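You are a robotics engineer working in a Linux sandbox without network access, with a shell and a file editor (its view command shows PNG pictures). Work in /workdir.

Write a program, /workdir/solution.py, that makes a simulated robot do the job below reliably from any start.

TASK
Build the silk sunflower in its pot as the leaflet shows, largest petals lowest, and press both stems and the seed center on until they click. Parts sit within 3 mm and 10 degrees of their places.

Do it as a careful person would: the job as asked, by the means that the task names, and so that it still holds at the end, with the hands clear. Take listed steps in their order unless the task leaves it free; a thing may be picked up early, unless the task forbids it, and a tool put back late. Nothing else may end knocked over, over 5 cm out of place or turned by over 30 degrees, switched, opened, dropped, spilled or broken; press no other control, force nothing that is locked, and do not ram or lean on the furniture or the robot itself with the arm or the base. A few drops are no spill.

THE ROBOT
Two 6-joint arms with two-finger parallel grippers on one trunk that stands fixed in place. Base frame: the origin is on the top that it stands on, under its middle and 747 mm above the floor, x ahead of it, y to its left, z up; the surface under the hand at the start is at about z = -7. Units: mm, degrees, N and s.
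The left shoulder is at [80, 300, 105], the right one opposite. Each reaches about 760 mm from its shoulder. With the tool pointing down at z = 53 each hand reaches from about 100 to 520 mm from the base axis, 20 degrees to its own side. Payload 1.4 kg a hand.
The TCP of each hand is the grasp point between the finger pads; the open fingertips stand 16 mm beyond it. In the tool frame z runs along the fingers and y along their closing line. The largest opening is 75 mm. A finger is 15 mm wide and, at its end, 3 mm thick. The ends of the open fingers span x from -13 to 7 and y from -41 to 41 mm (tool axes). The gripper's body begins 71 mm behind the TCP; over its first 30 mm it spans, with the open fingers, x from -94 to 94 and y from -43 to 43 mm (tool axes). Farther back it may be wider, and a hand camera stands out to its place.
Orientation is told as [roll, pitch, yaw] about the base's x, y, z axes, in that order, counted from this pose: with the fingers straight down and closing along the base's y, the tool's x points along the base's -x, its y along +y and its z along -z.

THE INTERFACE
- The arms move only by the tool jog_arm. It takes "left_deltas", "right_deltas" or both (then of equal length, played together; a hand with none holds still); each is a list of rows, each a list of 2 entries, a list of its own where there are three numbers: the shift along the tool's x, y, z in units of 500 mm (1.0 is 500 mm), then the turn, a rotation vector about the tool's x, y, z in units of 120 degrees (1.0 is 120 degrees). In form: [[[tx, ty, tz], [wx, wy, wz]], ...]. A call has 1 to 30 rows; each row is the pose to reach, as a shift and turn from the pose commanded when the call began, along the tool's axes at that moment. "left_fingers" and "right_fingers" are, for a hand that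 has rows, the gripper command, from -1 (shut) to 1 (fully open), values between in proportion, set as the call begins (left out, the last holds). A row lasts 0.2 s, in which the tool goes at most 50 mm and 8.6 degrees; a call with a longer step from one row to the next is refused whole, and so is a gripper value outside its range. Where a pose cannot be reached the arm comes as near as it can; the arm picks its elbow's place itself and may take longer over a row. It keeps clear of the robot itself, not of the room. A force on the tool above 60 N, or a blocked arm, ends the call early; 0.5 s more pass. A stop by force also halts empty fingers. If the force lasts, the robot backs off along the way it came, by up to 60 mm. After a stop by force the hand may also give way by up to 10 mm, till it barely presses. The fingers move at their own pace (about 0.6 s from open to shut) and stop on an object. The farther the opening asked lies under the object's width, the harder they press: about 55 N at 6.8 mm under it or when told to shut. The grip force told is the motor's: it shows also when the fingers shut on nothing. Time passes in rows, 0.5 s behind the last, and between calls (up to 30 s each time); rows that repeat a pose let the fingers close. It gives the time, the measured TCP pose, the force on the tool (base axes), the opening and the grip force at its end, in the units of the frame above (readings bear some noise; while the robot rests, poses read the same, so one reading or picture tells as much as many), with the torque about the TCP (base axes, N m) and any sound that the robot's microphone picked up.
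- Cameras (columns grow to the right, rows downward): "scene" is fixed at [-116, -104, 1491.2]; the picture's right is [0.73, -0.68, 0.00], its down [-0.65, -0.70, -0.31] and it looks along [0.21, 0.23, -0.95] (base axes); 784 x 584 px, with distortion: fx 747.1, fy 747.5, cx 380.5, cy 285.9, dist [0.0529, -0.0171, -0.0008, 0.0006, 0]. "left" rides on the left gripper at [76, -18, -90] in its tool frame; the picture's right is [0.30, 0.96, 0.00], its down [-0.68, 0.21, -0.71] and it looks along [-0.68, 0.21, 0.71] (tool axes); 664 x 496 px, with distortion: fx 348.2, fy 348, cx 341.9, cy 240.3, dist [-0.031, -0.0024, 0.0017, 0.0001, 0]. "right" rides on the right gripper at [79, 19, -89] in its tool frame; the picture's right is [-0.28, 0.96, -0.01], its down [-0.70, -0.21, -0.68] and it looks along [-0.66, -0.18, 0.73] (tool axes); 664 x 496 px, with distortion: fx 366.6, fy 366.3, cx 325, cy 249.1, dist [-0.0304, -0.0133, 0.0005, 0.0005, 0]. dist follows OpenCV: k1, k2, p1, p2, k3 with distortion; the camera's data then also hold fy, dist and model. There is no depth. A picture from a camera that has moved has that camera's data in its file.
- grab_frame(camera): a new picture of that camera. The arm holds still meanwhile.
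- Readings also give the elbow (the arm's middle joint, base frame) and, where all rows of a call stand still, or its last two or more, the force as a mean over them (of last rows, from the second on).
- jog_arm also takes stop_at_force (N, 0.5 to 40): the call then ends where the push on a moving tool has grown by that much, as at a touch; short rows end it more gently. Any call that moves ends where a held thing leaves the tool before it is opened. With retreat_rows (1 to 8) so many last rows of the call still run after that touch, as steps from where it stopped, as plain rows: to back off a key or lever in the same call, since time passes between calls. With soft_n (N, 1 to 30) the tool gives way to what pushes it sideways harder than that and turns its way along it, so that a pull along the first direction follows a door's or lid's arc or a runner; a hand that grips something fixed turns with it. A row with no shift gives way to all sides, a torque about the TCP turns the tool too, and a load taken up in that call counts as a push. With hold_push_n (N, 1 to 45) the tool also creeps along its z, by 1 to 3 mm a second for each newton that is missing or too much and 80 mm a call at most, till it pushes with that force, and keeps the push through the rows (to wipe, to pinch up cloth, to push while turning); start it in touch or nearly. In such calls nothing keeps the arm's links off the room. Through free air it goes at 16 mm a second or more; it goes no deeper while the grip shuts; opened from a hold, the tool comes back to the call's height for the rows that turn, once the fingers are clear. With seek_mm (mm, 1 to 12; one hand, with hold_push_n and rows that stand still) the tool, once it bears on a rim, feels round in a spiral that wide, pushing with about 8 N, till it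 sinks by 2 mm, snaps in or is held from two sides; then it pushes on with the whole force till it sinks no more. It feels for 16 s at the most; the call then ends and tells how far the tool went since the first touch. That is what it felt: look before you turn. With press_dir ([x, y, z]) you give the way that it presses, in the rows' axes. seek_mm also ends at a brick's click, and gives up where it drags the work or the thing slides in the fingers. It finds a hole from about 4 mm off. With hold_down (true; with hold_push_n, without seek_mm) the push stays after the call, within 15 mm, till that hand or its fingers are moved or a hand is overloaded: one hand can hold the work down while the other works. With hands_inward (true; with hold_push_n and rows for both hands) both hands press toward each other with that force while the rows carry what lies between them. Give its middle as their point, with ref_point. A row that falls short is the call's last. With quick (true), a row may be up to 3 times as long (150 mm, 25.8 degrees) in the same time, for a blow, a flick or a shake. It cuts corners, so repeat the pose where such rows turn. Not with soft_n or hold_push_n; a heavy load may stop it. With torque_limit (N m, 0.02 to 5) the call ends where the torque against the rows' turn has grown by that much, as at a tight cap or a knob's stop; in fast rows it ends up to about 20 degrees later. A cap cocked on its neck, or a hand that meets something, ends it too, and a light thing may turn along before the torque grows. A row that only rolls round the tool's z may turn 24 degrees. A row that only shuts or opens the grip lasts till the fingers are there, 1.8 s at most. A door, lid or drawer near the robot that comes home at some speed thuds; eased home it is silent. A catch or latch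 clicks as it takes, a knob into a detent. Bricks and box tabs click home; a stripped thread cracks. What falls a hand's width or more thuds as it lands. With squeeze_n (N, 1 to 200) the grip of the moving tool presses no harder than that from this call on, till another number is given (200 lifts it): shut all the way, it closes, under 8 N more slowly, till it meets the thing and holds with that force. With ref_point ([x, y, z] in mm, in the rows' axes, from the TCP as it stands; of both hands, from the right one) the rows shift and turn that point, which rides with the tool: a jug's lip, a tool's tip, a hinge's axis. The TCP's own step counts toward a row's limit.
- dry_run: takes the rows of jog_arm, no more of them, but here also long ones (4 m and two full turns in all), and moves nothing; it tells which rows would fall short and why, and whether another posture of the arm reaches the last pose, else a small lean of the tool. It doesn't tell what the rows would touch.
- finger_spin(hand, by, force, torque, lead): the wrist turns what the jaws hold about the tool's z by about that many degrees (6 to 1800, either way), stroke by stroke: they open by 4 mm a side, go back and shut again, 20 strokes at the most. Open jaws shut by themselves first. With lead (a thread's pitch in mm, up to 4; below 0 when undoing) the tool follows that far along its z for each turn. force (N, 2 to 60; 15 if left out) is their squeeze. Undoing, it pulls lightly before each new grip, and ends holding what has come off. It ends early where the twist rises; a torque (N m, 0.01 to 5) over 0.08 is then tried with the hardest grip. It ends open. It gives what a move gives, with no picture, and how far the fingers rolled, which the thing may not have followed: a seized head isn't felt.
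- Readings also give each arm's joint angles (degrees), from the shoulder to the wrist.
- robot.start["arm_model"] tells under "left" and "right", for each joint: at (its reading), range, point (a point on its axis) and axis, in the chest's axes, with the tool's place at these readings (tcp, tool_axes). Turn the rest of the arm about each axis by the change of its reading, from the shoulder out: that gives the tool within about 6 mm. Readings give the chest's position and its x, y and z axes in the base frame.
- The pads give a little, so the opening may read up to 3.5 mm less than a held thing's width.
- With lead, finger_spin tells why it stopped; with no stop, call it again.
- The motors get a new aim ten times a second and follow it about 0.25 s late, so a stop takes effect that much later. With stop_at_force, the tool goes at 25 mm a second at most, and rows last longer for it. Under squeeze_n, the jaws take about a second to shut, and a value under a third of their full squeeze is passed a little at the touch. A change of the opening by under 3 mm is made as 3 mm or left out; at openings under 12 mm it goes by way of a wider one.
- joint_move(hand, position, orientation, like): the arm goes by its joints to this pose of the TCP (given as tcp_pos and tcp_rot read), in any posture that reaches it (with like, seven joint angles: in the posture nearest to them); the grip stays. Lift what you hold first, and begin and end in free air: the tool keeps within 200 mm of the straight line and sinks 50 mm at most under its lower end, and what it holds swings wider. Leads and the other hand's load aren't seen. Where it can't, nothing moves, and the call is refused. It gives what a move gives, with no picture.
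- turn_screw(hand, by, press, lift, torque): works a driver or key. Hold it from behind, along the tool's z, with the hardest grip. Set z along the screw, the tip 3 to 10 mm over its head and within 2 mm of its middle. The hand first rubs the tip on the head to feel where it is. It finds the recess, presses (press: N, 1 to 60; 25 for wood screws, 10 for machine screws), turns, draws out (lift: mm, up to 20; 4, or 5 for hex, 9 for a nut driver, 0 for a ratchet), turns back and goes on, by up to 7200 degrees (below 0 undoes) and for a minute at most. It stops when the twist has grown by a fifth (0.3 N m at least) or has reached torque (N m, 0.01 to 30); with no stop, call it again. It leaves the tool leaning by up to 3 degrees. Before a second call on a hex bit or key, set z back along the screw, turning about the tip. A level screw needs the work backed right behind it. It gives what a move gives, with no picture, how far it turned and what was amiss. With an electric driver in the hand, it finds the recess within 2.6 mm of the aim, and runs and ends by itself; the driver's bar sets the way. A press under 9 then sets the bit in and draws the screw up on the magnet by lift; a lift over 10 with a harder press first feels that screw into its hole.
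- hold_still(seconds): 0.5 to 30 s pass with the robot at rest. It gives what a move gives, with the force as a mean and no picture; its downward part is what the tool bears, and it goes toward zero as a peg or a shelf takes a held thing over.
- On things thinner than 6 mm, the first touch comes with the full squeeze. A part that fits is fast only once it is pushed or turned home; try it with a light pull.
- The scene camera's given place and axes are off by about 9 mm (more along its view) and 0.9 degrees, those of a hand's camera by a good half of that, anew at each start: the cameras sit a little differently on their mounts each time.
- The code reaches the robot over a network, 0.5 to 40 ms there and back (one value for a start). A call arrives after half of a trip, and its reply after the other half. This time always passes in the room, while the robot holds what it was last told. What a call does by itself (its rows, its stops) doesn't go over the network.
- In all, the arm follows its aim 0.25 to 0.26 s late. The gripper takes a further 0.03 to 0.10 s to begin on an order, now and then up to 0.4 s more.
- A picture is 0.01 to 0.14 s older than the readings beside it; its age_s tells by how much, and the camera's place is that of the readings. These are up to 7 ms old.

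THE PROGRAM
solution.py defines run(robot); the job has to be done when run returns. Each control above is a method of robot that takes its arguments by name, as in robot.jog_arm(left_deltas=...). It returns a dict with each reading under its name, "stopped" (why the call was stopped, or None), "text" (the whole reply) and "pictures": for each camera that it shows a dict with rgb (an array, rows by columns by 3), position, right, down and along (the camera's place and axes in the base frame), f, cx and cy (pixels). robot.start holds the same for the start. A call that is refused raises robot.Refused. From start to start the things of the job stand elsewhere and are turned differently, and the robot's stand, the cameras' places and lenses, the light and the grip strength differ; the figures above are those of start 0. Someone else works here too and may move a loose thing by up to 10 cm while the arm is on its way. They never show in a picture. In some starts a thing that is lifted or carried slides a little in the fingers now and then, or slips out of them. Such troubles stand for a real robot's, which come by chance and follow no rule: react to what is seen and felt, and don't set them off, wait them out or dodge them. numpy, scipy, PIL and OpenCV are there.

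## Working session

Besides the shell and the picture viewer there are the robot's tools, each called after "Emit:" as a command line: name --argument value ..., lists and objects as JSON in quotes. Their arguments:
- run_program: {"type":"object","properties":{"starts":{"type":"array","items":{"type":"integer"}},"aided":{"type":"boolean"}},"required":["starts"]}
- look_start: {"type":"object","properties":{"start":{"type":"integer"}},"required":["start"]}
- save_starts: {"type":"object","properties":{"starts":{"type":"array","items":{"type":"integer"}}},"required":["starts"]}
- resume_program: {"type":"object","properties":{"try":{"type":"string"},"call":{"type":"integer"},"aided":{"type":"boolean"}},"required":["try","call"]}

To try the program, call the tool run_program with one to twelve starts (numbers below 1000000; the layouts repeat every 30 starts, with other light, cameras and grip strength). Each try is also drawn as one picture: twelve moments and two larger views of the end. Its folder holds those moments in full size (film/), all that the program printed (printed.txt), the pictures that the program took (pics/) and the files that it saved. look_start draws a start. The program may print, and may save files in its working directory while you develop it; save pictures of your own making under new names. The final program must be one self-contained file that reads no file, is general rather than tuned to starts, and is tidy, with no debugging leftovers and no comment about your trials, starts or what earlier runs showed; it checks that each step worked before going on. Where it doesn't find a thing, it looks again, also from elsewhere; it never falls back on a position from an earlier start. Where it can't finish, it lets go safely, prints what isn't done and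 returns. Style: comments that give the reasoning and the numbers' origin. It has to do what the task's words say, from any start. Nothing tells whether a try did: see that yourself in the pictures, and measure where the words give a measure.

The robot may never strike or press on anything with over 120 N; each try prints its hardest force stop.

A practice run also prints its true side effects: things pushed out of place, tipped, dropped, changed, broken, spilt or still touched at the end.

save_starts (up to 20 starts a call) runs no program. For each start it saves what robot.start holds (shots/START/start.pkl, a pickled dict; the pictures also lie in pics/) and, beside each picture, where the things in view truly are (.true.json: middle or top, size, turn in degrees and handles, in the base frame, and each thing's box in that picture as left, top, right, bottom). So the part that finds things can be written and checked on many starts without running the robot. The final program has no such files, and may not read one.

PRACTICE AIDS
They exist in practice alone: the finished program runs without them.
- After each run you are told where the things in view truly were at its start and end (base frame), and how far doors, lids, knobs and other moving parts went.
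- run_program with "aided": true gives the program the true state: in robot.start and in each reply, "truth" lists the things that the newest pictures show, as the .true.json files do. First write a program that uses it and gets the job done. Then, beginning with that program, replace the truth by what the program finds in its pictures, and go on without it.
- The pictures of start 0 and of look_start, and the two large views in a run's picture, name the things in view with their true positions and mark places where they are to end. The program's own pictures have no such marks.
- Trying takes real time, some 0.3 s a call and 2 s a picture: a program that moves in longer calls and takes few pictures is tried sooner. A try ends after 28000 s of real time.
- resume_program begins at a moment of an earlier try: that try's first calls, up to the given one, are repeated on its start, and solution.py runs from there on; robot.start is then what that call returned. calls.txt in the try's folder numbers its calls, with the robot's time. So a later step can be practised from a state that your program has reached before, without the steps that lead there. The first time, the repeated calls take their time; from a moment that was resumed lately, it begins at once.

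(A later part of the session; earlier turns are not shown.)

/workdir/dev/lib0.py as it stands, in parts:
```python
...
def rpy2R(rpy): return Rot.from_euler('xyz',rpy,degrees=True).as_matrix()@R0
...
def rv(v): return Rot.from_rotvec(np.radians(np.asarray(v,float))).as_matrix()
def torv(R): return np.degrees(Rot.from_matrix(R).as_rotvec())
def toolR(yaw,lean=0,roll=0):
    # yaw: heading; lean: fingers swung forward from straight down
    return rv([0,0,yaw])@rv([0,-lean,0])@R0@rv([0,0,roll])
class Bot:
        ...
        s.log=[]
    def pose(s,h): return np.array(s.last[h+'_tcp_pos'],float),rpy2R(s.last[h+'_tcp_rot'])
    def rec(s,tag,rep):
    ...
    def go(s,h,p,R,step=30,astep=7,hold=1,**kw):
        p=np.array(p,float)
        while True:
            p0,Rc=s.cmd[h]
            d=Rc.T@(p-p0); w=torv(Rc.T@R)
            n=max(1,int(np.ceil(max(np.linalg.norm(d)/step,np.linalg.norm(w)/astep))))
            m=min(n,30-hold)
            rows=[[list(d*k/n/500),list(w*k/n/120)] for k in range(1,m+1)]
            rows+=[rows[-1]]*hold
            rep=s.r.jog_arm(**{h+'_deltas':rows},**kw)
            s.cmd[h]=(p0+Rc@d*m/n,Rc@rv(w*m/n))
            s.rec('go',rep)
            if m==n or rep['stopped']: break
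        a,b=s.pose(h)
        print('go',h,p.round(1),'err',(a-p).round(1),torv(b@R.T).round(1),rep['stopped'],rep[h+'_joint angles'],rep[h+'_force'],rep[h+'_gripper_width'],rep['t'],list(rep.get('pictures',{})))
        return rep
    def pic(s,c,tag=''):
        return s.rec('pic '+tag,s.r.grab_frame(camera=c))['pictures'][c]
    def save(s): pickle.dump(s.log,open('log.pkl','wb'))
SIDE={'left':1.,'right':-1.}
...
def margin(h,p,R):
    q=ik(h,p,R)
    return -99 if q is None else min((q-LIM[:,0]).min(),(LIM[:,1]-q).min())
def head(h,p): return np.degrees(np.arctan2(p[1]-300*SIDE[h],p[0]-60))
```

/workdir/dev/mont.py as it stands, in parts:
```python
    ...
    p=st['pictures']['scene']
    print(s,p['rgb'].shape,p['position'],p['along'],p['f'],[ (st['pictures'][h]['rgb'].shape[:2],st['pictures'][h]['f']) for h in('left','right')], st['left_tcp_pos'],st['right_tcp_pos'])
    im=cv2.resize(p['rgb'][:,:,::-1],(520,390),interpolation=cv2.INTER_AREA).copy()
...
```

View /workdir/viz/a.png

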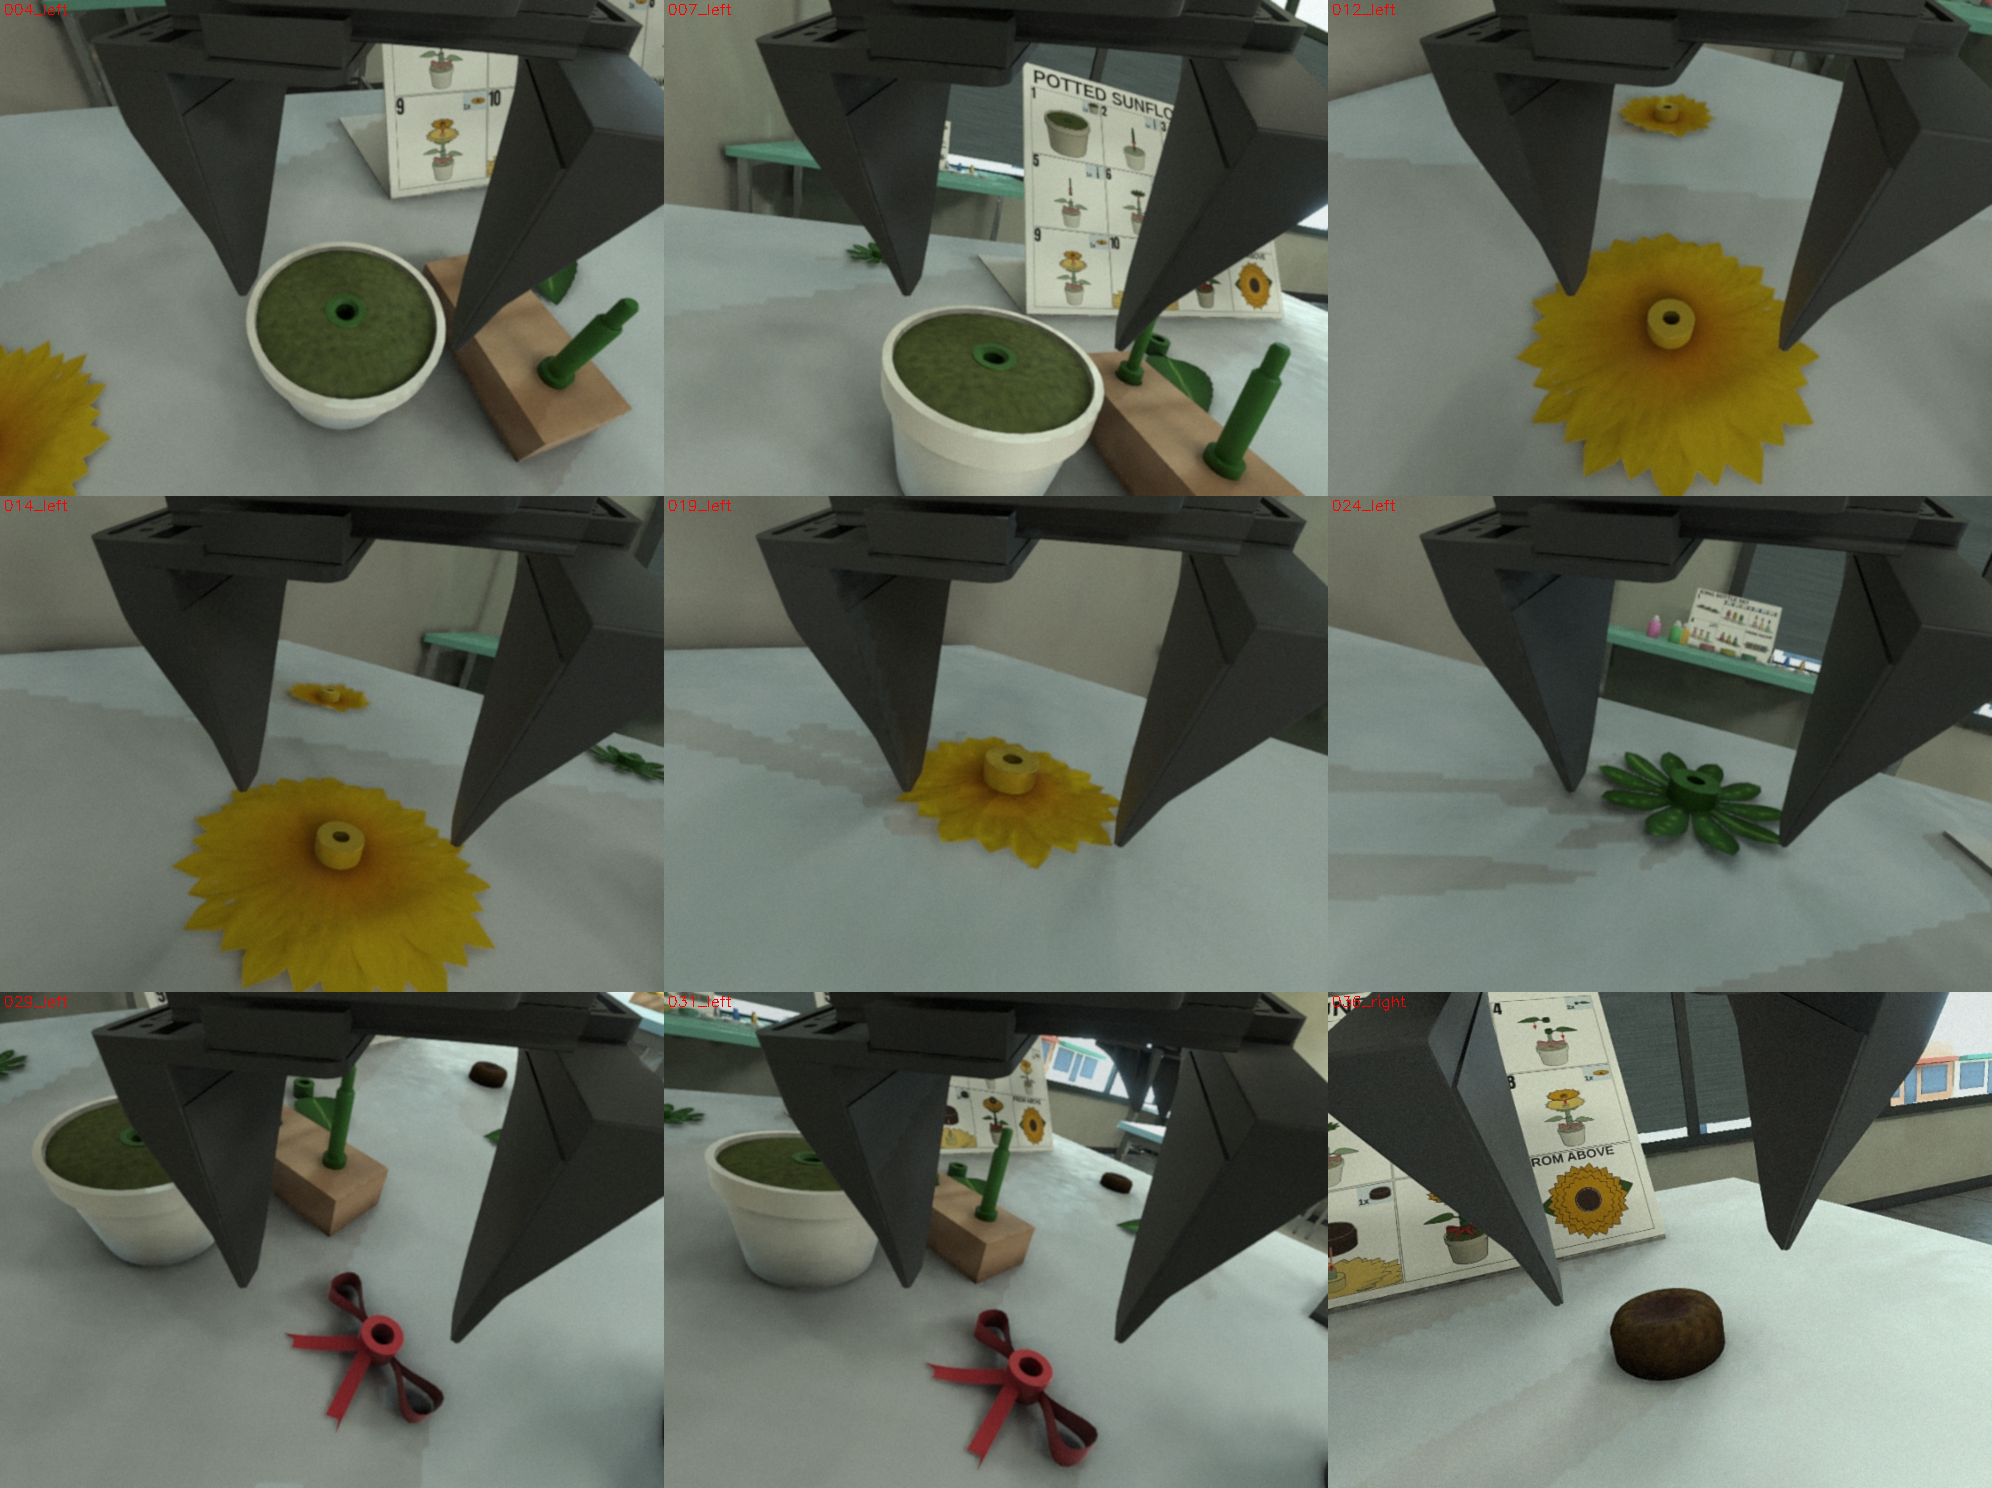

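View /workdir/viz/b.png

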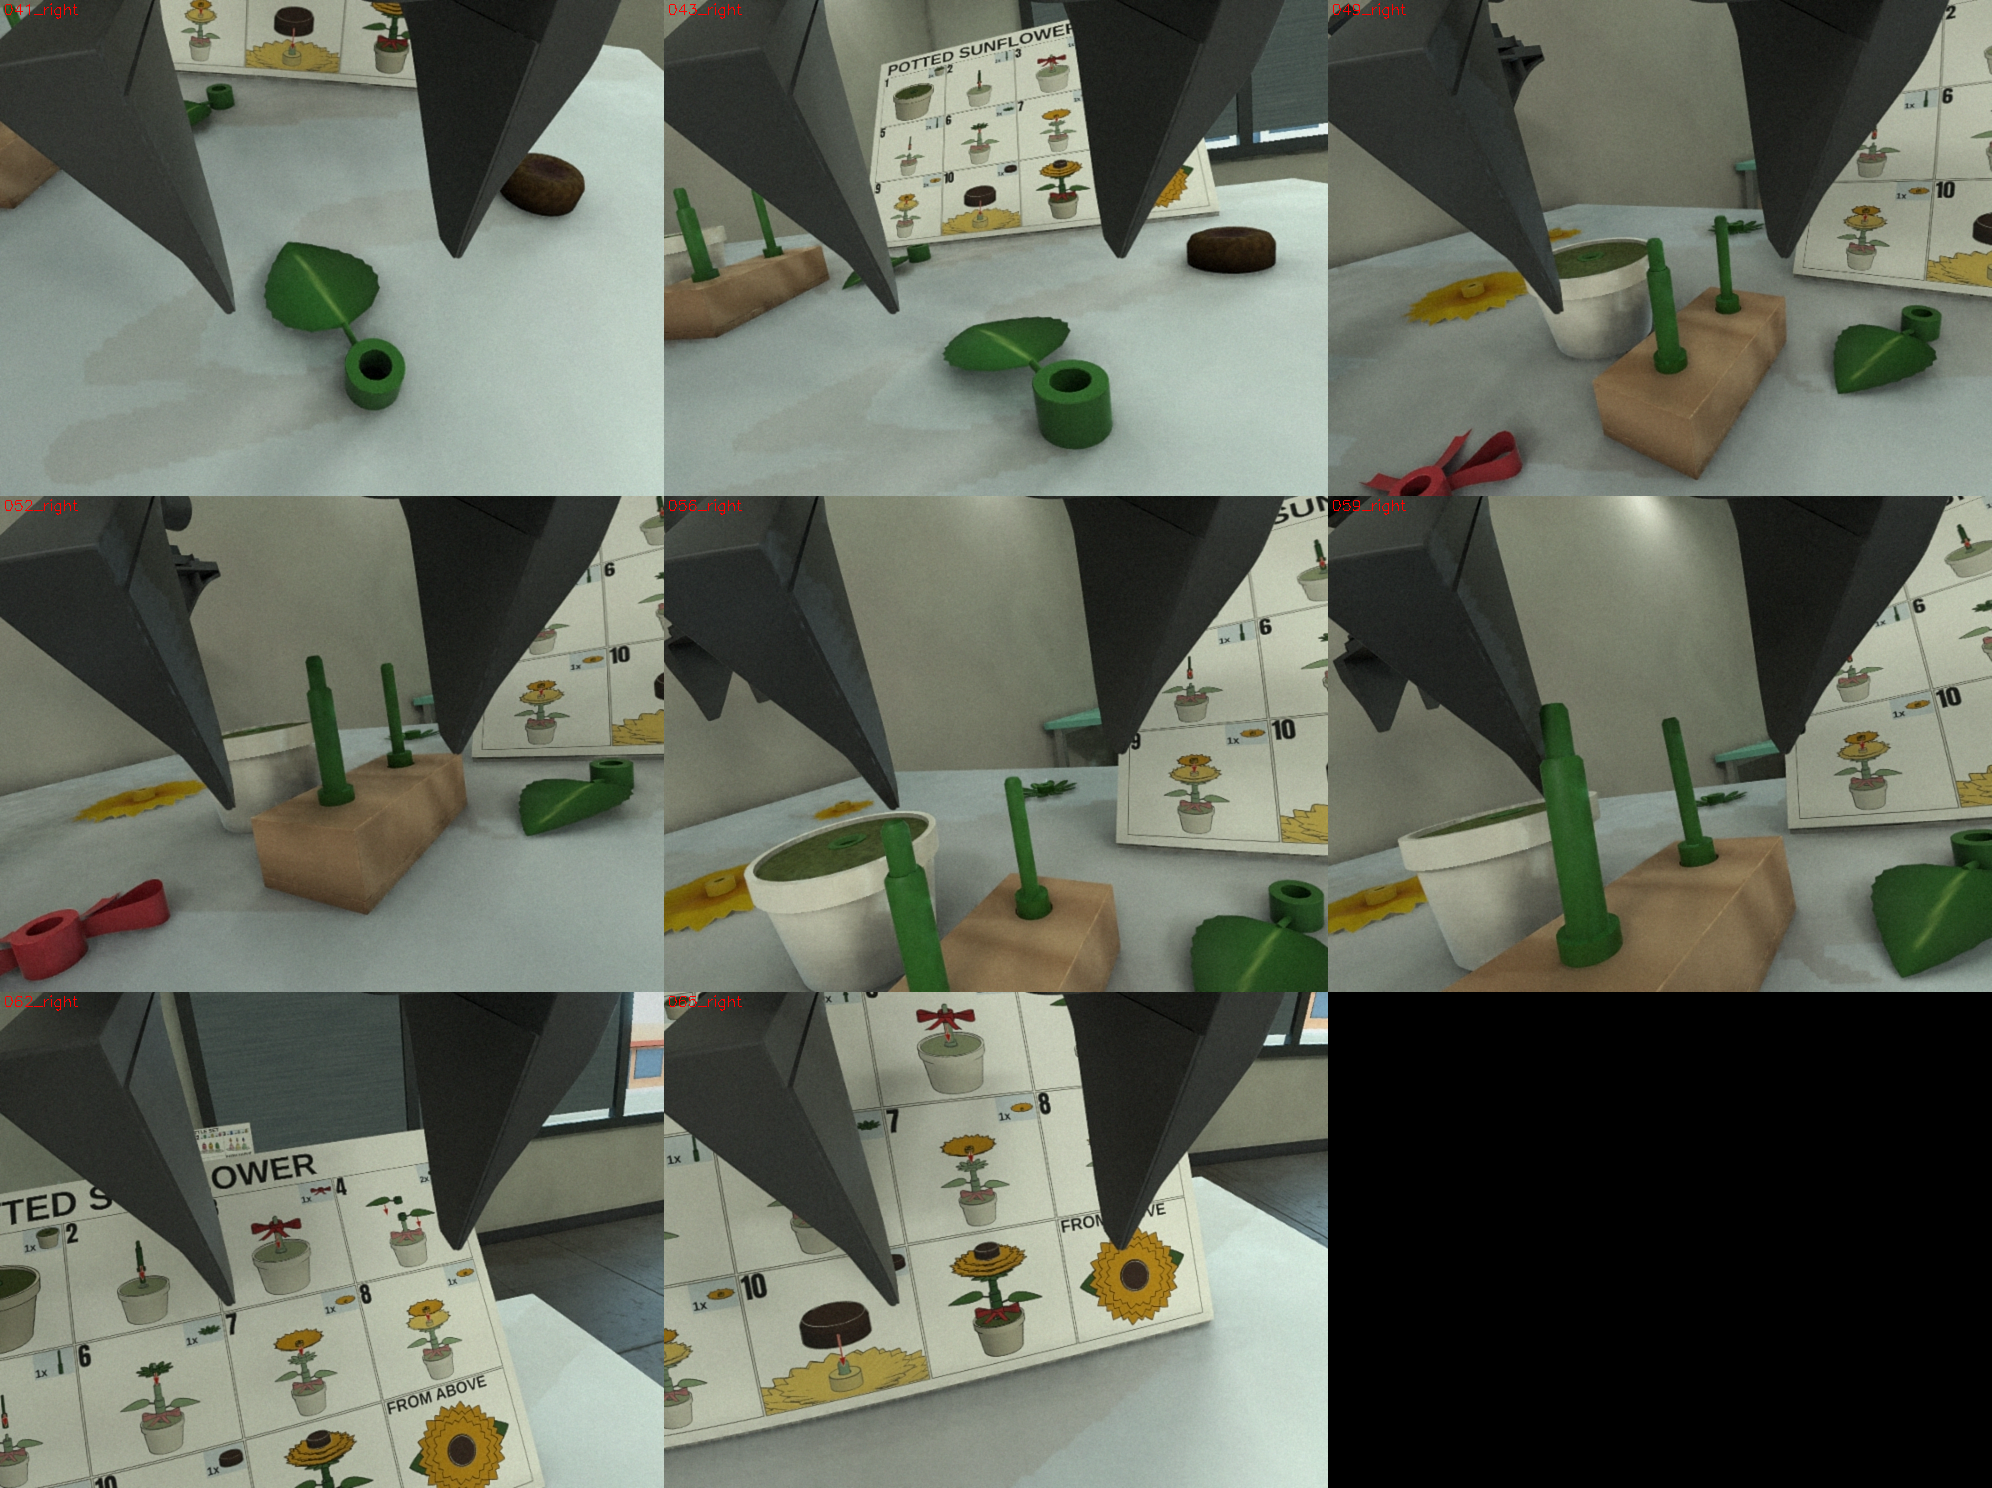

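```bash
cd /workdir; python3 -c "
import json,cv2,numpy as np
for s in range(30):
    T={t['name']:t for t in json.load(open(f'shots/{s}/pics/000_scene.true.json'))['things']}
    print((s,T['weighted cream planter']['yaw'],T.get('leaflet',{}).get('yaw'),T['stem block']['yaw']),end=' ')
im=cv2.imread('runs/005_start0/film.png');print(im.shape)
cv2.imwrite('viz/a.png',im[-im.shape[0]*2//5:])
"; python3 - <<'E'
import pickle,cv2,numpy as np
L=pickle.load(open('/workdir/runs/005_start0/log.pkl','rb'))
P=[d for d in L if d['pictures']]
print(P[-1]['truth'][:1], P[-1].keys())
out=[]
for d in P[-2:]:
    p=d['pictures']['right']
    # leaflet plane, from its true box
    a=np.radians(-81); ex=np.array([np.cos(a),np.sin(a),0]); n=np.array([-np.sin(a),np.cos(a),0])
    o=np.array([601,-70,-7])-n*92; up=n*np.sin(np.radians(30))+np.array([0,0,1])*np.cos(np.radians(30))
    u,v=np.meshgrid(np.arange(-20,230,.25),np.arange(290,-20,-.25))
    X=o+u[...,None]*ex+v[...,None]*up-p['position']
    c=X@np.array([p['right'],p['down'],p['along']]).T
    x,y=c[...,0]/c[...,2],c[...,1]/c[...,2];r=x*x+y*y;k=1+p['dist'][0]*r+p['dist'][1]*r*r
    out.append(cv2.remap(p['rgb'][...,::-1].copy(),(x*k*p['f']+p['cx']).astype('f4'),(y*k*p['fy']+p['cy']).astype('f4'),cv2.INTER_CUBIC))
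cv2.imwrite('/workdir/viz/b.png',cv2.resize(np.hstack(out),None,fx=.8,fy=.8))
E
```

```text
(0, 102.0, -81.0, -79.0) (1, -31.0, -96.0, -113.0) (2, -175.0, -81.0, -110.0) (3, -14.0, -85.0, -92.0) (4, 67.0, -82.0, -49.0) (5, 45.0, -92.0, -77.0) (6, 92.0, -98.0, -73.0) (7, 7.0, -99.0, -66.0) (8, -107.0, -83.0, -68.0) (9, -121.0, -107.0, -94.0) (10, 107.0, -89.0, -86.0) (11, -81.0, -95.0, -57.0) (12, -176.0, -88.0, -114.0) (13, 13.0, -92.0, -93.0) (14, -133.0, -95.0, -86.0) (15, 133.0, -98.0, -87.0) (16, -62.0, -88.0, -77.0) (17, 72.0, -95.0, -87.0) (18, 54.0, -80.0, -92.0) (19, 173.0, -77.0, -51.0) (20, -13.0, -81.0, -126.0) (21, 13.0, -96.0, -65.0) (22, 37.0, -106.0, -76.0) (23, 151.0, -93.0, -77.0) (24, 26.0, None, -90.0) (25, -157.0, -90.0, -92.0) (26, 142.0, -77.0, -83.0) (27, 80.0, -89.0, -92.0) (28, -71.0, -84.0, -89.0) (29, 7.0, -92.0, -77.0) (1000, 1280, 3)
[{'name': 'weighted cream planter', 'centre': [311.0, 184.0, 25.0], 'size': [97.0, 97.0, 65.0], 'yaw': 102.0, 'tilt': 0, 'foot_top_z': [-7.0, 58.0]}] dict_keys(['stopped', 'text', 'taken', 'truth', 'pictures', 'tag', 'cmd'])
```

View /workdir/viz/a.png

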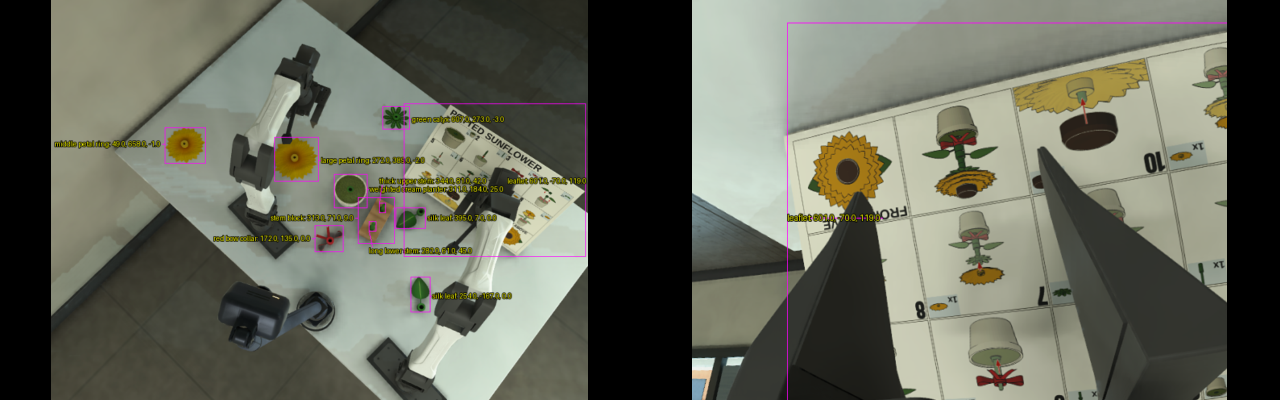

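View /workdir/viz/b.png

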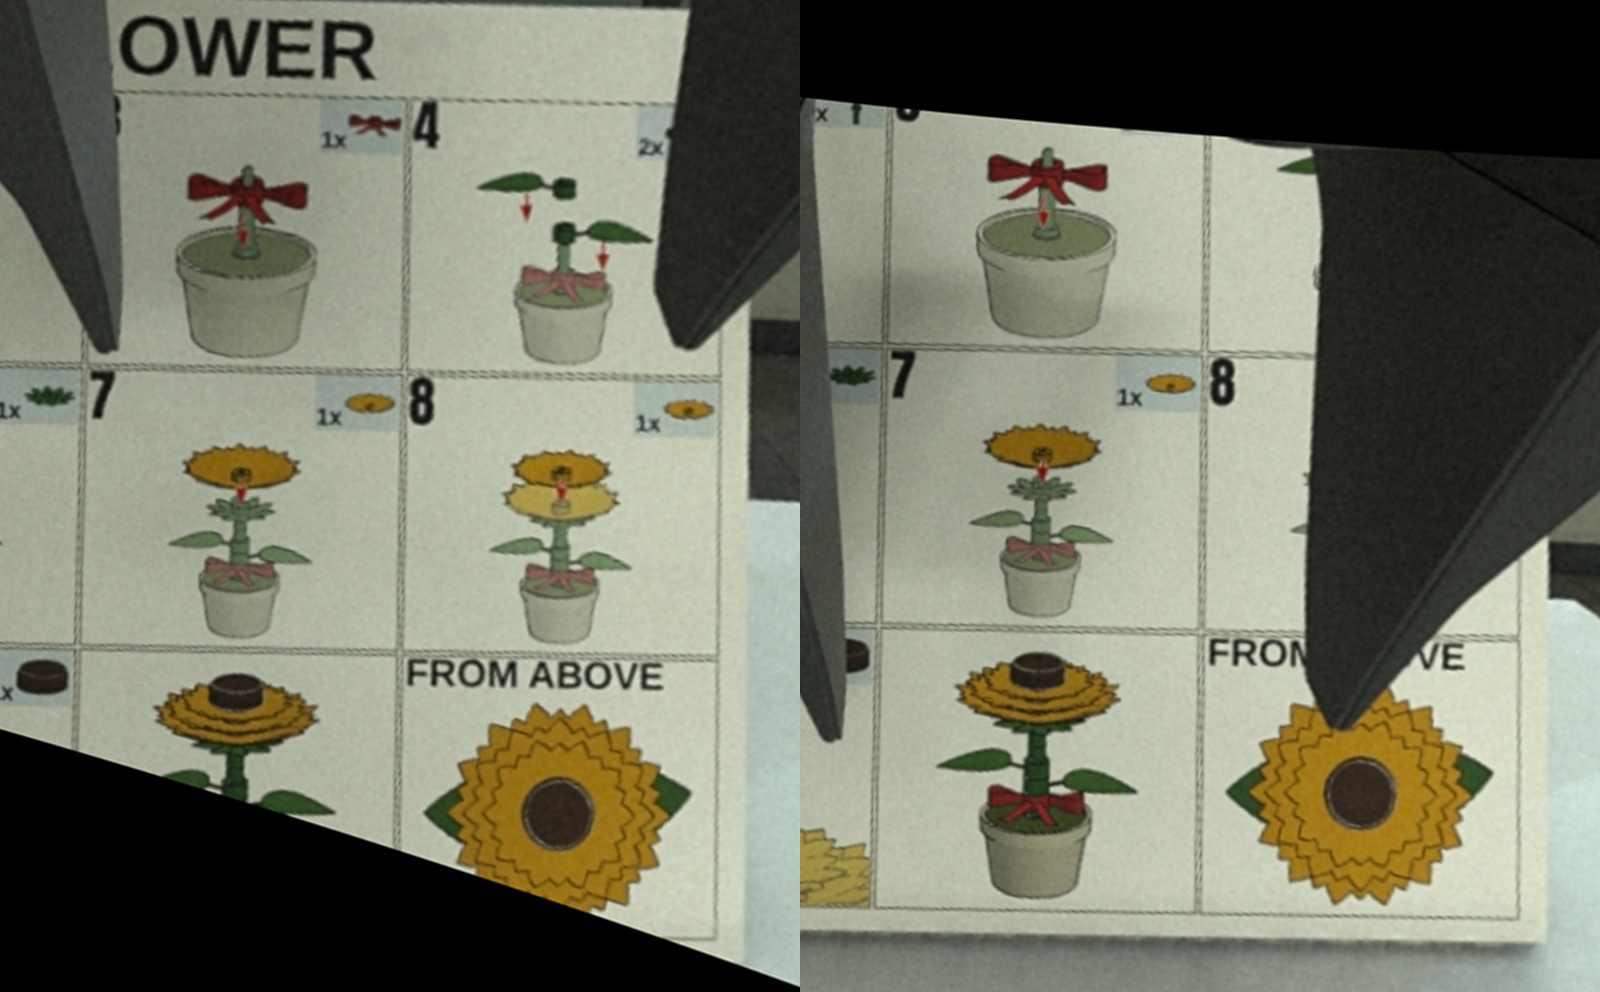

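```bash
cd /workdir; cat > dev/e1.py <<'E'
def run(robot):
    b=Bot(robot); rng=np.random.default_rng(1)
    T={t['name']:t for t in robot.start['truth']}
    C=np.array(T['leaflet']['centre'])
    park={'left':[200,480,200],'right':[200,-480,200]}
    for h in('left','right'):
        c=b.cmd[h]; b.go(h,c[0]+[-60,0,70],toolR(head(h,c[0]),25))
        b.go(h,park[h],toolR(head(h,park[h]),30))
    b.pic('scene')
    for h in('right','left'):
        b.go(h,[330,250*SIDE[h],230],toolR(0,30))
        n=0
        while n<40:
            p=np.array([rng.uniform(170,410),rng.uniform(-330,330),rng.uniform(150,300)])
            if SIDE[h]*p[1]<-120: continue
            y=np.degrees(np.arctan2(C[1]-p[1],C[0]+60-p[0]))+rng.uniform(-30,30)
            lean=rng.uniform(0,45)
            R=toolR(y,lean,rng.uniform(-20,20))
            if (p+R@[78,0,-90])[2]<190 or lean<(p[2]-170)/4: continue
            p0,Rc=b.cmd[h]; w=torv(Rc.T@R)
            if min(margin(h,p0+(p-p0)*t,Rc@rv(w*t)) for t in np.linspace(.1,1,10))<5: continue
            if min(np.hypot(*(p0+(p-p0)*t)[:2]-[60,300*SIDE[h]]) for t in np.linspace(.1,1,10))<200: continue
            b.go(h,p,R,hold=2); b.pic(h,'cal'); n+=1
        b.go(h,[330,250*SIDE[h],230],toolR(0,30))
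        b.go(h,park[h],toolR(head(h,park[h]),30))
    b.save()
E
sed -i "s/        print('go',h/        if VERB or rep['stopped'] or np.abs(a-p).max()>15: print('go',h/; s/^R0=/VERB=0\nR0=/" dev/lib0.py
cat dev/lib0.py dev/e1.py > solution.py
```

```text
(no output)
```

Emit:
run_program --starts '[0,13]' --aided true

```text
start 0: the program ran to its end; ended at 195 s after 171 calls; force stops 0; side effects: none; picture: runs/006_start0/film.png
truly, at the start (base frame, mm): weighted cream planter middle [311.0, 184.0, 25.0], turned 102.0 degrees; red bow collar middle [172.0, 135.0, 0.0], turned 174.0 degrees; silk leaf middle [395.0, 7.0, 0.0], turned 168.0 degrees; silk leaf middle [254.0, -167.0, 0.0], turned 46.0 degrees; green calyx middle [607.0, 273.0, -3.0], turned -117.0 degrees; large petal ring middle [272.0, 389.0, -2.0], turned -112.0 degrees; middle petal ring middle [49.0, 658.0, -1.0], turned -124.0 degrees; small petal ring middle [460.0, 552.0, -3.0], turned 92.0 degrees; long lower stem middle [281.0, 74.0, 45.0], turned -127.0 degrees; thick upper stem middle [345.0, 87.0, 42.0], turned 120.0 degrees; brown seed center middle [385.0, -263.0, 2.0], turned -175.0 degrees; stem block middle [313.0, 81.0, 9.0], turned -79.0 degrees; leaflet middle [601.0, -70.0, 119.0], turned -81.0 degrees
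truly, at the end (base frame, mm): weighted cream planter middle [311.0, 184.0, 25.0], turned 102.0 degrees; red bow collar middle [172.0, 135.0, 0.0], turned 174.0 degrees; silk leaf middle [395.0, 7.0, 0.0], turned 168.0 degrees; silk leaf middle [254.0, -167.0, 0.0], turned 46.0 degrees; green calyx middle [607.0, 273.0, -3.0], turned -117.0 degrees; large petal ring middle [272.0, 389.0, -2.0], turned -112.0 degrees; middle petal ring middle [49.0, 658.0, -1.0], turned -124.0 degrees; small petal ring middle [460.0, 552.0, -3.0], turned 92.0 degrees; long lower stem middle [281.0, 74.0, 45.0], turned -127.0 degrees; thick upper stem middle [345.0, 87.0, 42.0], turned 120.0 degrees; brown seed center middle [385.0, -263.0, 2.0], turned -175.0 degrees

start 13: the program ran to its end; ended at 198 s after 171 calls; force stops 0; side effects: none; picture: runs/006_start13/film.png
truly, at the start (base frame, mm): weighted cream planter middle [321.0, 51.0, 31.0], turned 13.0 degrees; red bow collar middle [366.0, -152.0, 6.0], turned 2.0 degrees; silk leaf middle [204.0, 3.0, 6.0], turned -60.0 degrees; silk leaf middle [108.0, -102.0, 6.0], turned -80.0 degrees; green calyx middle [488.0, 424.0, 2.0], turned -2.0 degrees; large petal ring middle [213.0, 255.0, 4.0], turned -62.0 degrees; middle petal ring middle [287.0, 542.0, 5.0], turned -148.0 degrees; small petal ring middle [440.0, 547.0, 3.0], turned 105.0 degrees; long lower stem middle [322.0, -55.0, 51.0], turned 149.0 degrees; thick upper stem middle [389.0, -58.0, 49.0], turned 179.0 degrees; brown seed center middle [311.0, -315.0, 8.0], turned 0.0 degrees; stem block middle [355.0, -57.0, 15.0], turned -93.0 degrees; leaflet middle [593.0, -60.0, 136.0], turned -92.0 degrees
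truly, at the end (base frame, mm): weighted cream planter middle [321.0, 51.0, 31.0], turned 13.0 degrees; red bow collar middle [366.0, -152.0, 6.0], turned 2.0 degrees; silk leaf middle [204.0, 3.0, 6.0], turned -60.0 degrees; silk leaf middle [108.0, -102.0, 6.0], turned -80.0 degrees; green calyx middle [488.0, 424.0, 2.0], turned -2.0 degrees; large petal ring middle [213.0, 255.0, 4.0], turned -62.0 degrees; middle petal ring middle [287.0, 542.0, 5.0], turned -148.0 degrees; small petal ring middle [440.0, 547.0, 3.0], turned 105.0 degrees; long lower stem middle [322.0, -55.0, 51.0], turned 149.0 degrees; thick upper stem middle [389.0, -58.0, 49.0], turned 179.0 degrees; brown seed center middle [311.0, -315.0, 8.0], turned 0.0 degrees
```

```bash
cd /workdir; cat > dev/ba0.py <<'E'
import sys; sys.path.insert(0,'dev')
from lib0 import *
import scipy.sparse as sp, scipy.sparse.linalg as sla
np.set_printoptions(suppress=True,precision=2,linewidth=200)
run=sys.argv[1]
L=pickle.load(open(run+'/log.pkl','rb'))
V=[];prev=None
for d in L:
    if d['tag']=='pic cal':
        h=list(d['pictures'])[0];p=d['pictures'][h]
        V.append(dict(h=h,p=p,q=np.array(prev[h+'_joint angles'])[[0,1,3,4,5,6]],tcp=np.array(prev[h+'_tcp_pos']),Rt=rpy2R(prev[h+'_tcp_rot']),cmd=prev['cmd'][h],force=prev[h+'_force'],qprev=pq[h]))
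    if 'left_tcp_pos' in d:
        pq={h:np.array((prev or d)[h+'_joint angles'])[[0,1,3,4,5,6]] for h in SIDE}
        prev=d
sift=cv2.SIFT_create(1500,contrastThreshold=.02)
masks={}
for h in SIDE:
    A=np.array([cv2.GaussianBlur(v['p']['rgb'].mean(2),(0,0),2) for v in V if v['h']==h])
    masks[h]=cv2.erode((np.percentile(A,85,axis=0)>100).astype('u1'),np.ones((11,11)))
for v in V:
    p=v['p'];g=cv2.cvtColor(p['rgb'],cv2.COLOR_RGB2GRAY)
    k,de=sift.detectAndCompute(g,masks[v['h']])
    K=np.array([[p['f'],0,p['cx']],[0,p['fy'],p['cy']],[0,0,1]])
    v['n']=cv2.undistortPointsIter((np.array([a.pt for a in k])-.25)[:,None],K,p['dist'],None,None,(3,20,1e-8))[:,0];v['de']=np.sqrt(de/de.sum(1,keepdims=True));v['sz']=np.array([a.size for a in k])
    u,_,w=np.linalg.svd(np.array([p['right'],p['down'],p['along']]).T);v['R']=u@w;v['c']=np.array(p['position'])
par={}
def find(a):
    while par.setdefault(a,a)!=a: a=par[a]
    return a
for i in range(len(V)):
    for j in range(i):
        S=V[i]['de']@V[j]['de'].T; D=np.sqrt(np.maximum(2-2*S,0))
        b=D.argmin(1);s=np.partition(D,1,axis=1)
        ok=np.where((s[:,0]<.72*s[:,1])&(D.argmin(0)[b]==np.arange(len(b))))[0]
        if len(ok)<25: continue
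        E,m=cv2.findEssentialMat(V[i]['n'][ok],V[j]['n'][b[ok]],np.eye(3),cv2.USAC_ACCURATE,.999,.8/350)
        if m is None or m.sum()<22: continue
        for a in ok[m[:,0]>0]: par[find((i,a))]=find((j,b[a]))
tr={}
for k in par: tr.setdefault(find(k),[]).append(k)
tr=[t for t in tr.values() if len(t)>=4 and len({a for a,_ in t})==len(t)]
ci=np.array([a for t in tr for a,_ in t]);pi=np.array([k for k,t in enumerate(tr) for _ in t]);ob=np.array([V[a]['n'][b] for t in tr for a,b in t])
print(len(tr),len(ci),np.bincount(ci))
R=np.array([v['R'] for v in V]);C=np.array([v['c'] for v in V]);R_=R.copy();C_=C.copy()
X=[]
for k in range(len(tr)):
    m=pi==k;d=np.einsum('nij,nj->ni',R[ci[m]],np.c_[ob[m],np.ones(m.sum())]);d/=np.linalg.norm(d,axis=1)[:,None]
    c=C[ci[m]];ts=np.geomspace(150,6000,60);P=c[0]+ts[:,None]*d[0];e=P[:,None]-c;e/=np.linalg.norm(e,axis=2)[...,None]
    X.append(P[np.linalg.norm(e-d,axis=2).sum(1).argmin()])
X=np.array(X);N=len(V)
def skew(v): 
    S=np.zeros(v.shape[:-1]+(3,3));S[...,0,1]=-v[...,2];S[...,0,2]=v[...,1];S[...,1,2]=-v[...,0];return S-np.swapaxes(S,-1,-2)
for it in range(60):
    d=X[pi]-C[ci];c=np.einsum('nji,nj->ni',R[ci],d);z=np.maximum(c[:,2],30)
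    r=(c[:,:2]/z[:,None]-ob)*350;e=np.linalg.norm(r,axis=1)
    sc=max(.5,20*.8**it);w=1/np.sqrt(1+(e/sc)**2)/.4
    Jc=np.zeros((len(e),2,3));Jc[:,0,0]=Jc[:,1,1]=1/z;Jc[:,:,2]=-c[:,:2]/z[:,None]**2
    Jx=350*w[:,None,None]*Jc@np.swapaxes(R[ci],1,2)
    Jall=np.concatenate([-Jx,Jx@skew(d),Jx],2)
    cols=np.concatenate([ci[:,None]*6+np.arange(6),6*N+pi[:,None]*3+np.arange(3)],1)
    Jm=sp.csr_matrix((Jall.ravel(),(np.repeat(np.arange(2*len(e)),9),np.repeat(cols,2,0).ravel())),shape=(2*len(e),6*N+3*len(X)))
    pw=np.r_[np.tile([1/10.]*3+[1/.1]*3,N),np.repeat(3/np.linalg.norm(X-C.mean(0),axis=1),3)]**2
    pr=np.r_[np.c_[C-C_,Rot.from_matrix(R@np.swapaxes(R_,1,2)).as_rotvec()].ravel(),np.zeros(3*len(X))]
    H=(Jm.T@Jm+sp.diags(pw)).tocsc();g=Jm.T@(r*w[:,None]).ravel()+pw*pr
    Hp=H[6*N:,6*N:].tobsr((3,3));Hi=sp.bsr_matrix((np.linalg.inv(Hp.data),Hp.indices,Hp.indptr));B=H[:6*N,6*N:]
    S=(H[:6*N,:6*N]-B@Hi@B.T).toarray();dc=-np.linalg.solve(S,g[:6*N]-B@(Hi@g[6*N:]));dx=-Hi@(g[6*N:]+B.T@dc)
    dc=dc.reshape(N,6);C+=dc[:,:3];R=Rot.from_rotvec(dc[:,3:]).as_matrix()@R;X+=dx.reshape(-1,3)
print('median px',np.median(e),(e<1.5).mean())
for i,v in enumerate(V):
    v['Ct']=C[i];v['Rtrue']=R[i];v['good']=((ci==i)&(e<1.5)).sum();v['Hinfo']=S[6*i:6*i+6,6*i:6*i+6]
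    if i%3==0: print(v['h'][0],v['good'],v['q'],'dC',C[i]-C_[i],'dR tool',v['Rt'].T@torv(R[i]@R_[i].T))
    del v['de'],v['p']
pickle.dump((V,X,ci,pi,ob,e),open(run+'/ba.pkl','wb'))
E
time python3 dev/ba0.py runs/006_start0;  python3 dev/ba0.py runs/006_start13 | tail -28
```

```text
1837 20764 [318 294 279 259 323 260 366 167 257 230 240 242 234 333 349 258 233 279 264 389 284 258 301 214 343 302 207 232 309 236 218 274 332 274 318 252 392 294 290 296 105 116  92 306 344 228 247 315 285
 188 148 340 379 179 223 336 286 304 223 213 328 288 341 329  98 296 280 230 239 152 104 333 187 236 204 163 197 348 217 137]
median px 0.2558957568393117 0.9289635908302832
r 302 [27.  20.9 58.2 81.9 88.8 -1.3] dC [ 1.96  3.44 -3.44] dR tool [ 1.84 -0.5  -0.29]
r 245 [ 30.7 -25.6 118.   53.4  96.8   2.3] dC [-0.19  1.98 -0.28] dR tool [ 1.31 -0.65 -0.71]
r 356 [ 52.1   9.   57.6  81.6 107.   32.7] dC [ 2.18  8.12 -0.52] dR tool [ 1.14 -1.07 -0.56]
r 217 [  0.1  -8.2 101.6  64.   81.4 -17.4] dC [ 0.2  -1.64 -0.56] dR tool [ 1.7  -0.27 -0.63]
r 213 [ 66.8  -4.5  98.9  73.3 113.3  47. ] dC [-0.94  6.28 -5.92] dR tool [ 0.95 -1.31 -0.22]
r 244 [ 61.4  -6.2  88.6  81.8 101.7  25.3] dC [-4.21  7.22 -3.99] dR tool [ 1.34 -0.99 -0.37]
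r 246 [ 45.7 -26.1 118.3  57.5 111.2  20.4] dC [ 0.36  3.   -2.09] dR tool [ 1.14 -1.12 -0.62]
r 242 [ 43.8  17.7  79.4  54.3 108.4  49.5] dC [ 5.    4.51 -4.55] dR tool [ 0.62 -1.3  -0.82]
r 327 [ 23.9  -7.9  87.4  71.7  90.2 -14.5] dC [-0.22  1.23 -0.15] dR tool [ 1.61 -0.19 -0.53]
r 217 [ 79.2  -5.3 101.1  64.8 125.   60.4] dC [-0.62  7.75 -3.8 ] dR tool [ 0.7  -1.31 -0.53]
r 204 [ -7.8  -3.6 101.7  63.6  71.6 -40.6] dC [-1.52 -3.2  -0.17] dR tool [ 1.61  0.34 -0.8 ]
r 252 [  3.5 -29.  105.1  67.3  81.4 -12.4] dC [ 0.72 -1.7   2.33] dR tool [ 1.63 -0.49 -0.62]
r 377 [32.5 -9.8 96.8 56.6 93.7 -4.9] dC [ 0.37  3.17 -0.12] dR tool [ 1.59 -0.32 -0.62]
r 270 [ -0.6  -3.3  90.6  69.   75.7 -13.4] dC [ 1.66 -1.53  0.25] dR tool [ 1.57 -0.39 -0.88]
l 84 [  4.4 -14.5 105.5  75.1  86.4 -25.1] dC [ 1.76  1.21 -0.2 ] dR tool [ 1.27 -0.4  -2.41]
l 209 [38.5  6.4 86.  63.2 92.4 15.6] dC [ 1.17 -2.94  1.78] dR tool [ 0.72  1.08 -2.47]
l 271 [ 52.7 -26.4  98.3  79.3 110.8  46.4] dC [-4.67 -1.67  4.72] dR tool [ 0.51  1.54 -2.25]
l 316 [  4.2  -8.3  99.7  58.   59.3 -34.3] dC [ 2.44 -0.75  2.8 ] dR tool [ 1.09 -0.37 -2.39]
l 212 [ 64.9 -23.   95.4  71.6 106.   36.9] dC [-5.69 -2.33  3.8 ] dR tool [ 0.47  1.44 -1.96]
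l 281 [ 25.4   6.5  86.4  66.   75.7 -19.3] dC [ 1.89 -3.17  1.16] dR tool [ 1.04  0.19 -2.28]
l 292 [ 55.6  11.7  76.4  58.7 101.6  -0.3] dC [-1.16 -5.92 -0.04] dR tool [ 0.86  0.89 -2.1 ]
l 308 [ -7.2 -19.7 101.   75.2  57.3 -41.6] dC [1.96 1.   3.02] dR tool [ 0.93 -0.74 -2.46]
l 256 [ 65.9   3.8  90.   60.5 119.1  55.8] dC [-3.42 -4.32  1.54] dR tool [-0.04  1.76 -2.01]
l 141 [49.2 -5.2 95.6 78.1 91.4  9.8] dC [-1.99 -3.04  1.21] dR tool [ 0.9   0.86 -2.43]
l 173 [ -2.8   4.7  82.9  75.5  73.3 -62.3] dC [ 4.4   0.59 -0.85] dR tool [ 0.57 -1.14 -2.42]
l 144 [53.7 27.5 62.1 78.6 95.2 29. ] dC [ 0.28 -5.47  0.17] dR tool [ 0.62  1.48 -2.43]
l 191 [ 18.8 -13.9  96.6  63.6  92.   -8.2] dC [ 1.2  -0.87  2.62] dR tool [ 1.39  0.3  -2.31]
median px 0.2618483247853164 0.9197404052665982
r 289 [26.7 21.2 57.7 82.3 88.3 -4. ] dC [ 1.76 -4.87  1.83] dR tool [ 0.68  2.44 -1.49]
r 262 [ 30.  -25.8 118.3  53.2  95.4   0.3] dC [ 2.5  -0.8  -0.57] dR tool [ 0.9   2.45 -2.62]
r 323 [ 52.2   9.3  58.3  81.3 106.5  31.4] dC [ 6.42 -6.62 -4.96] dR tool [ 2.77  2.01 -3.27]
r 184 [  0.2  -7.6 101.   64.2  81.  -19.1] dC [-3.4   2.26  0.73] dR tool [-0.44  1.59 -1.33]
r 213 [ 66.9  -4.8  98.7  73.3 113.2  45.6] dC [11.13 -5.32 -4.34] dR tool [ 3.48  1.83 -2.86]
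r 236 [ 61.2  -6.1  88.4  81.6 101.2  24.1] dC [ 7.52 -1.08 -3.4 ] dR tool [ 2.58  2.62 -2.37]
r 264 [ 45.1 -26.  118.8  56.4 109.7  18.1] dC [ 4.55 -3.95 -0.95] dR tool [ 1.95  2.38 -3.36]
r 280 [ 51.6 -21.1 113.5  53.6 100.6  13.4] dC [ 7.65 -2.12 -2.36] dR tool [ 2.12  2.73 -3.01]
r 127 [  3.8 -15.6 102.7  77.4  87.3 -26.2] dC [-2.72  4.15 -0.14] dR tool [-0.88  1.62 -1.51]
r 146 [22.1 -0.6 90.7 81.1 88.6 -9.9] dC [-0.53  0.63  0.38] dR tool [-0.    2.15 -1.56]
r 298 [ 67.1  -1.7  87.4  74.5 111.9  42.6] dC [11.15 -5.37 -5.76] dR tool [ 3.41  1.85 -3.26]
r 247 [ -4.5  -4.6  83.3  75.7  67.9 -21.1] dC [-4.18  4.16  0.21] dR tool [-0.34  1.11 -1.12]
r 180 [-10.8  -1.   92.3  72.8  68.5 -41.9] dC [-4.39  6.84  0.52] dR tool [-0.94  0.56 -0.98]
r 267 [  1.3 -11.6  95.   63.6  67.5 -30.2] dC [-2.81  5.09  0.3 ] dR tool [-0.16  1.4  -1.31]
l 111 [ 24.3 -14.  106.2  69.6  93.7  -4.6] dC [-0.28  1.92  3.59] dR tool [0.67 0.82 0.68]
l 307 [28.3 12.3 66.5 77.7 96.1 16. ] dC [-6.37 -0.97  4.17] dR tool [0.65 0.98 0.87]
l 310 [ 42.4  -6.2  90.5  53.6 100.9  26.1] dC [-5.39  3.12 -0.84] dR tool [0.88 1.4  1.06]
l 244 [ 51.2  17.2  77.6  76.1 104.2  58.7] dC [-6.61  3.06  0.92] dR tool [-0.23  0.16  0.84]
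l 128 [43.3 17.  72.9 79.9 90.9  9.4] dC [-3.34  3.86  4.04] dR tool [-0.39  1.25  0.54]
l 315 [29.1  1.5 87.5 50.6 88.2 16.8] dC [-6.1  -0.35  2.48] dR tool [1.03 1.54 0.9 ]
l 229 [ -5.2 -13.3 104.8  57.4  59.7 -25.8] dC [ 0.84 -3.16  3.55] dR tool [ 2.14  0.94 -0.04]
l 310 [ 47.4  -3.2 100.8  42.9 106.7   0.9] dC [-2.63  4.35  0.76] dR tool [1.02 0.96 1.29]
l 260 [ 63.8 -14.1  96.7  69.6 124.7  47.6] dC [-3.1   7.07 -3.77] dR tool [0.55 0.34 1.38]
l 161 [ 14.8 -13.2 101.5  80.7  86.4 -34.4] dC [1.41 1.62 4.32] dR tool [0.68 0.76 0.58]
l 265 [ 18.7 -15.2  95.9  67.9  72.4 -27.1] dC [-0.97  1.4   2.15] dR tool [1.43 1.2  0.47]
l 236 [ 17.2   8.1  68.3  70.5  60.8 -39. ] dC [-3.1  -2.    3.55] dR tool [1.74 1.26 0.24]
l 365 [33.5 12.3 68.3 62.9 89.5  0.2] dC [-6.05  0.65  2.83] dR tool [0.95 1.39 0.81]
real	0m41.767s
user	1m12.342s
sys	0m1.006s
```

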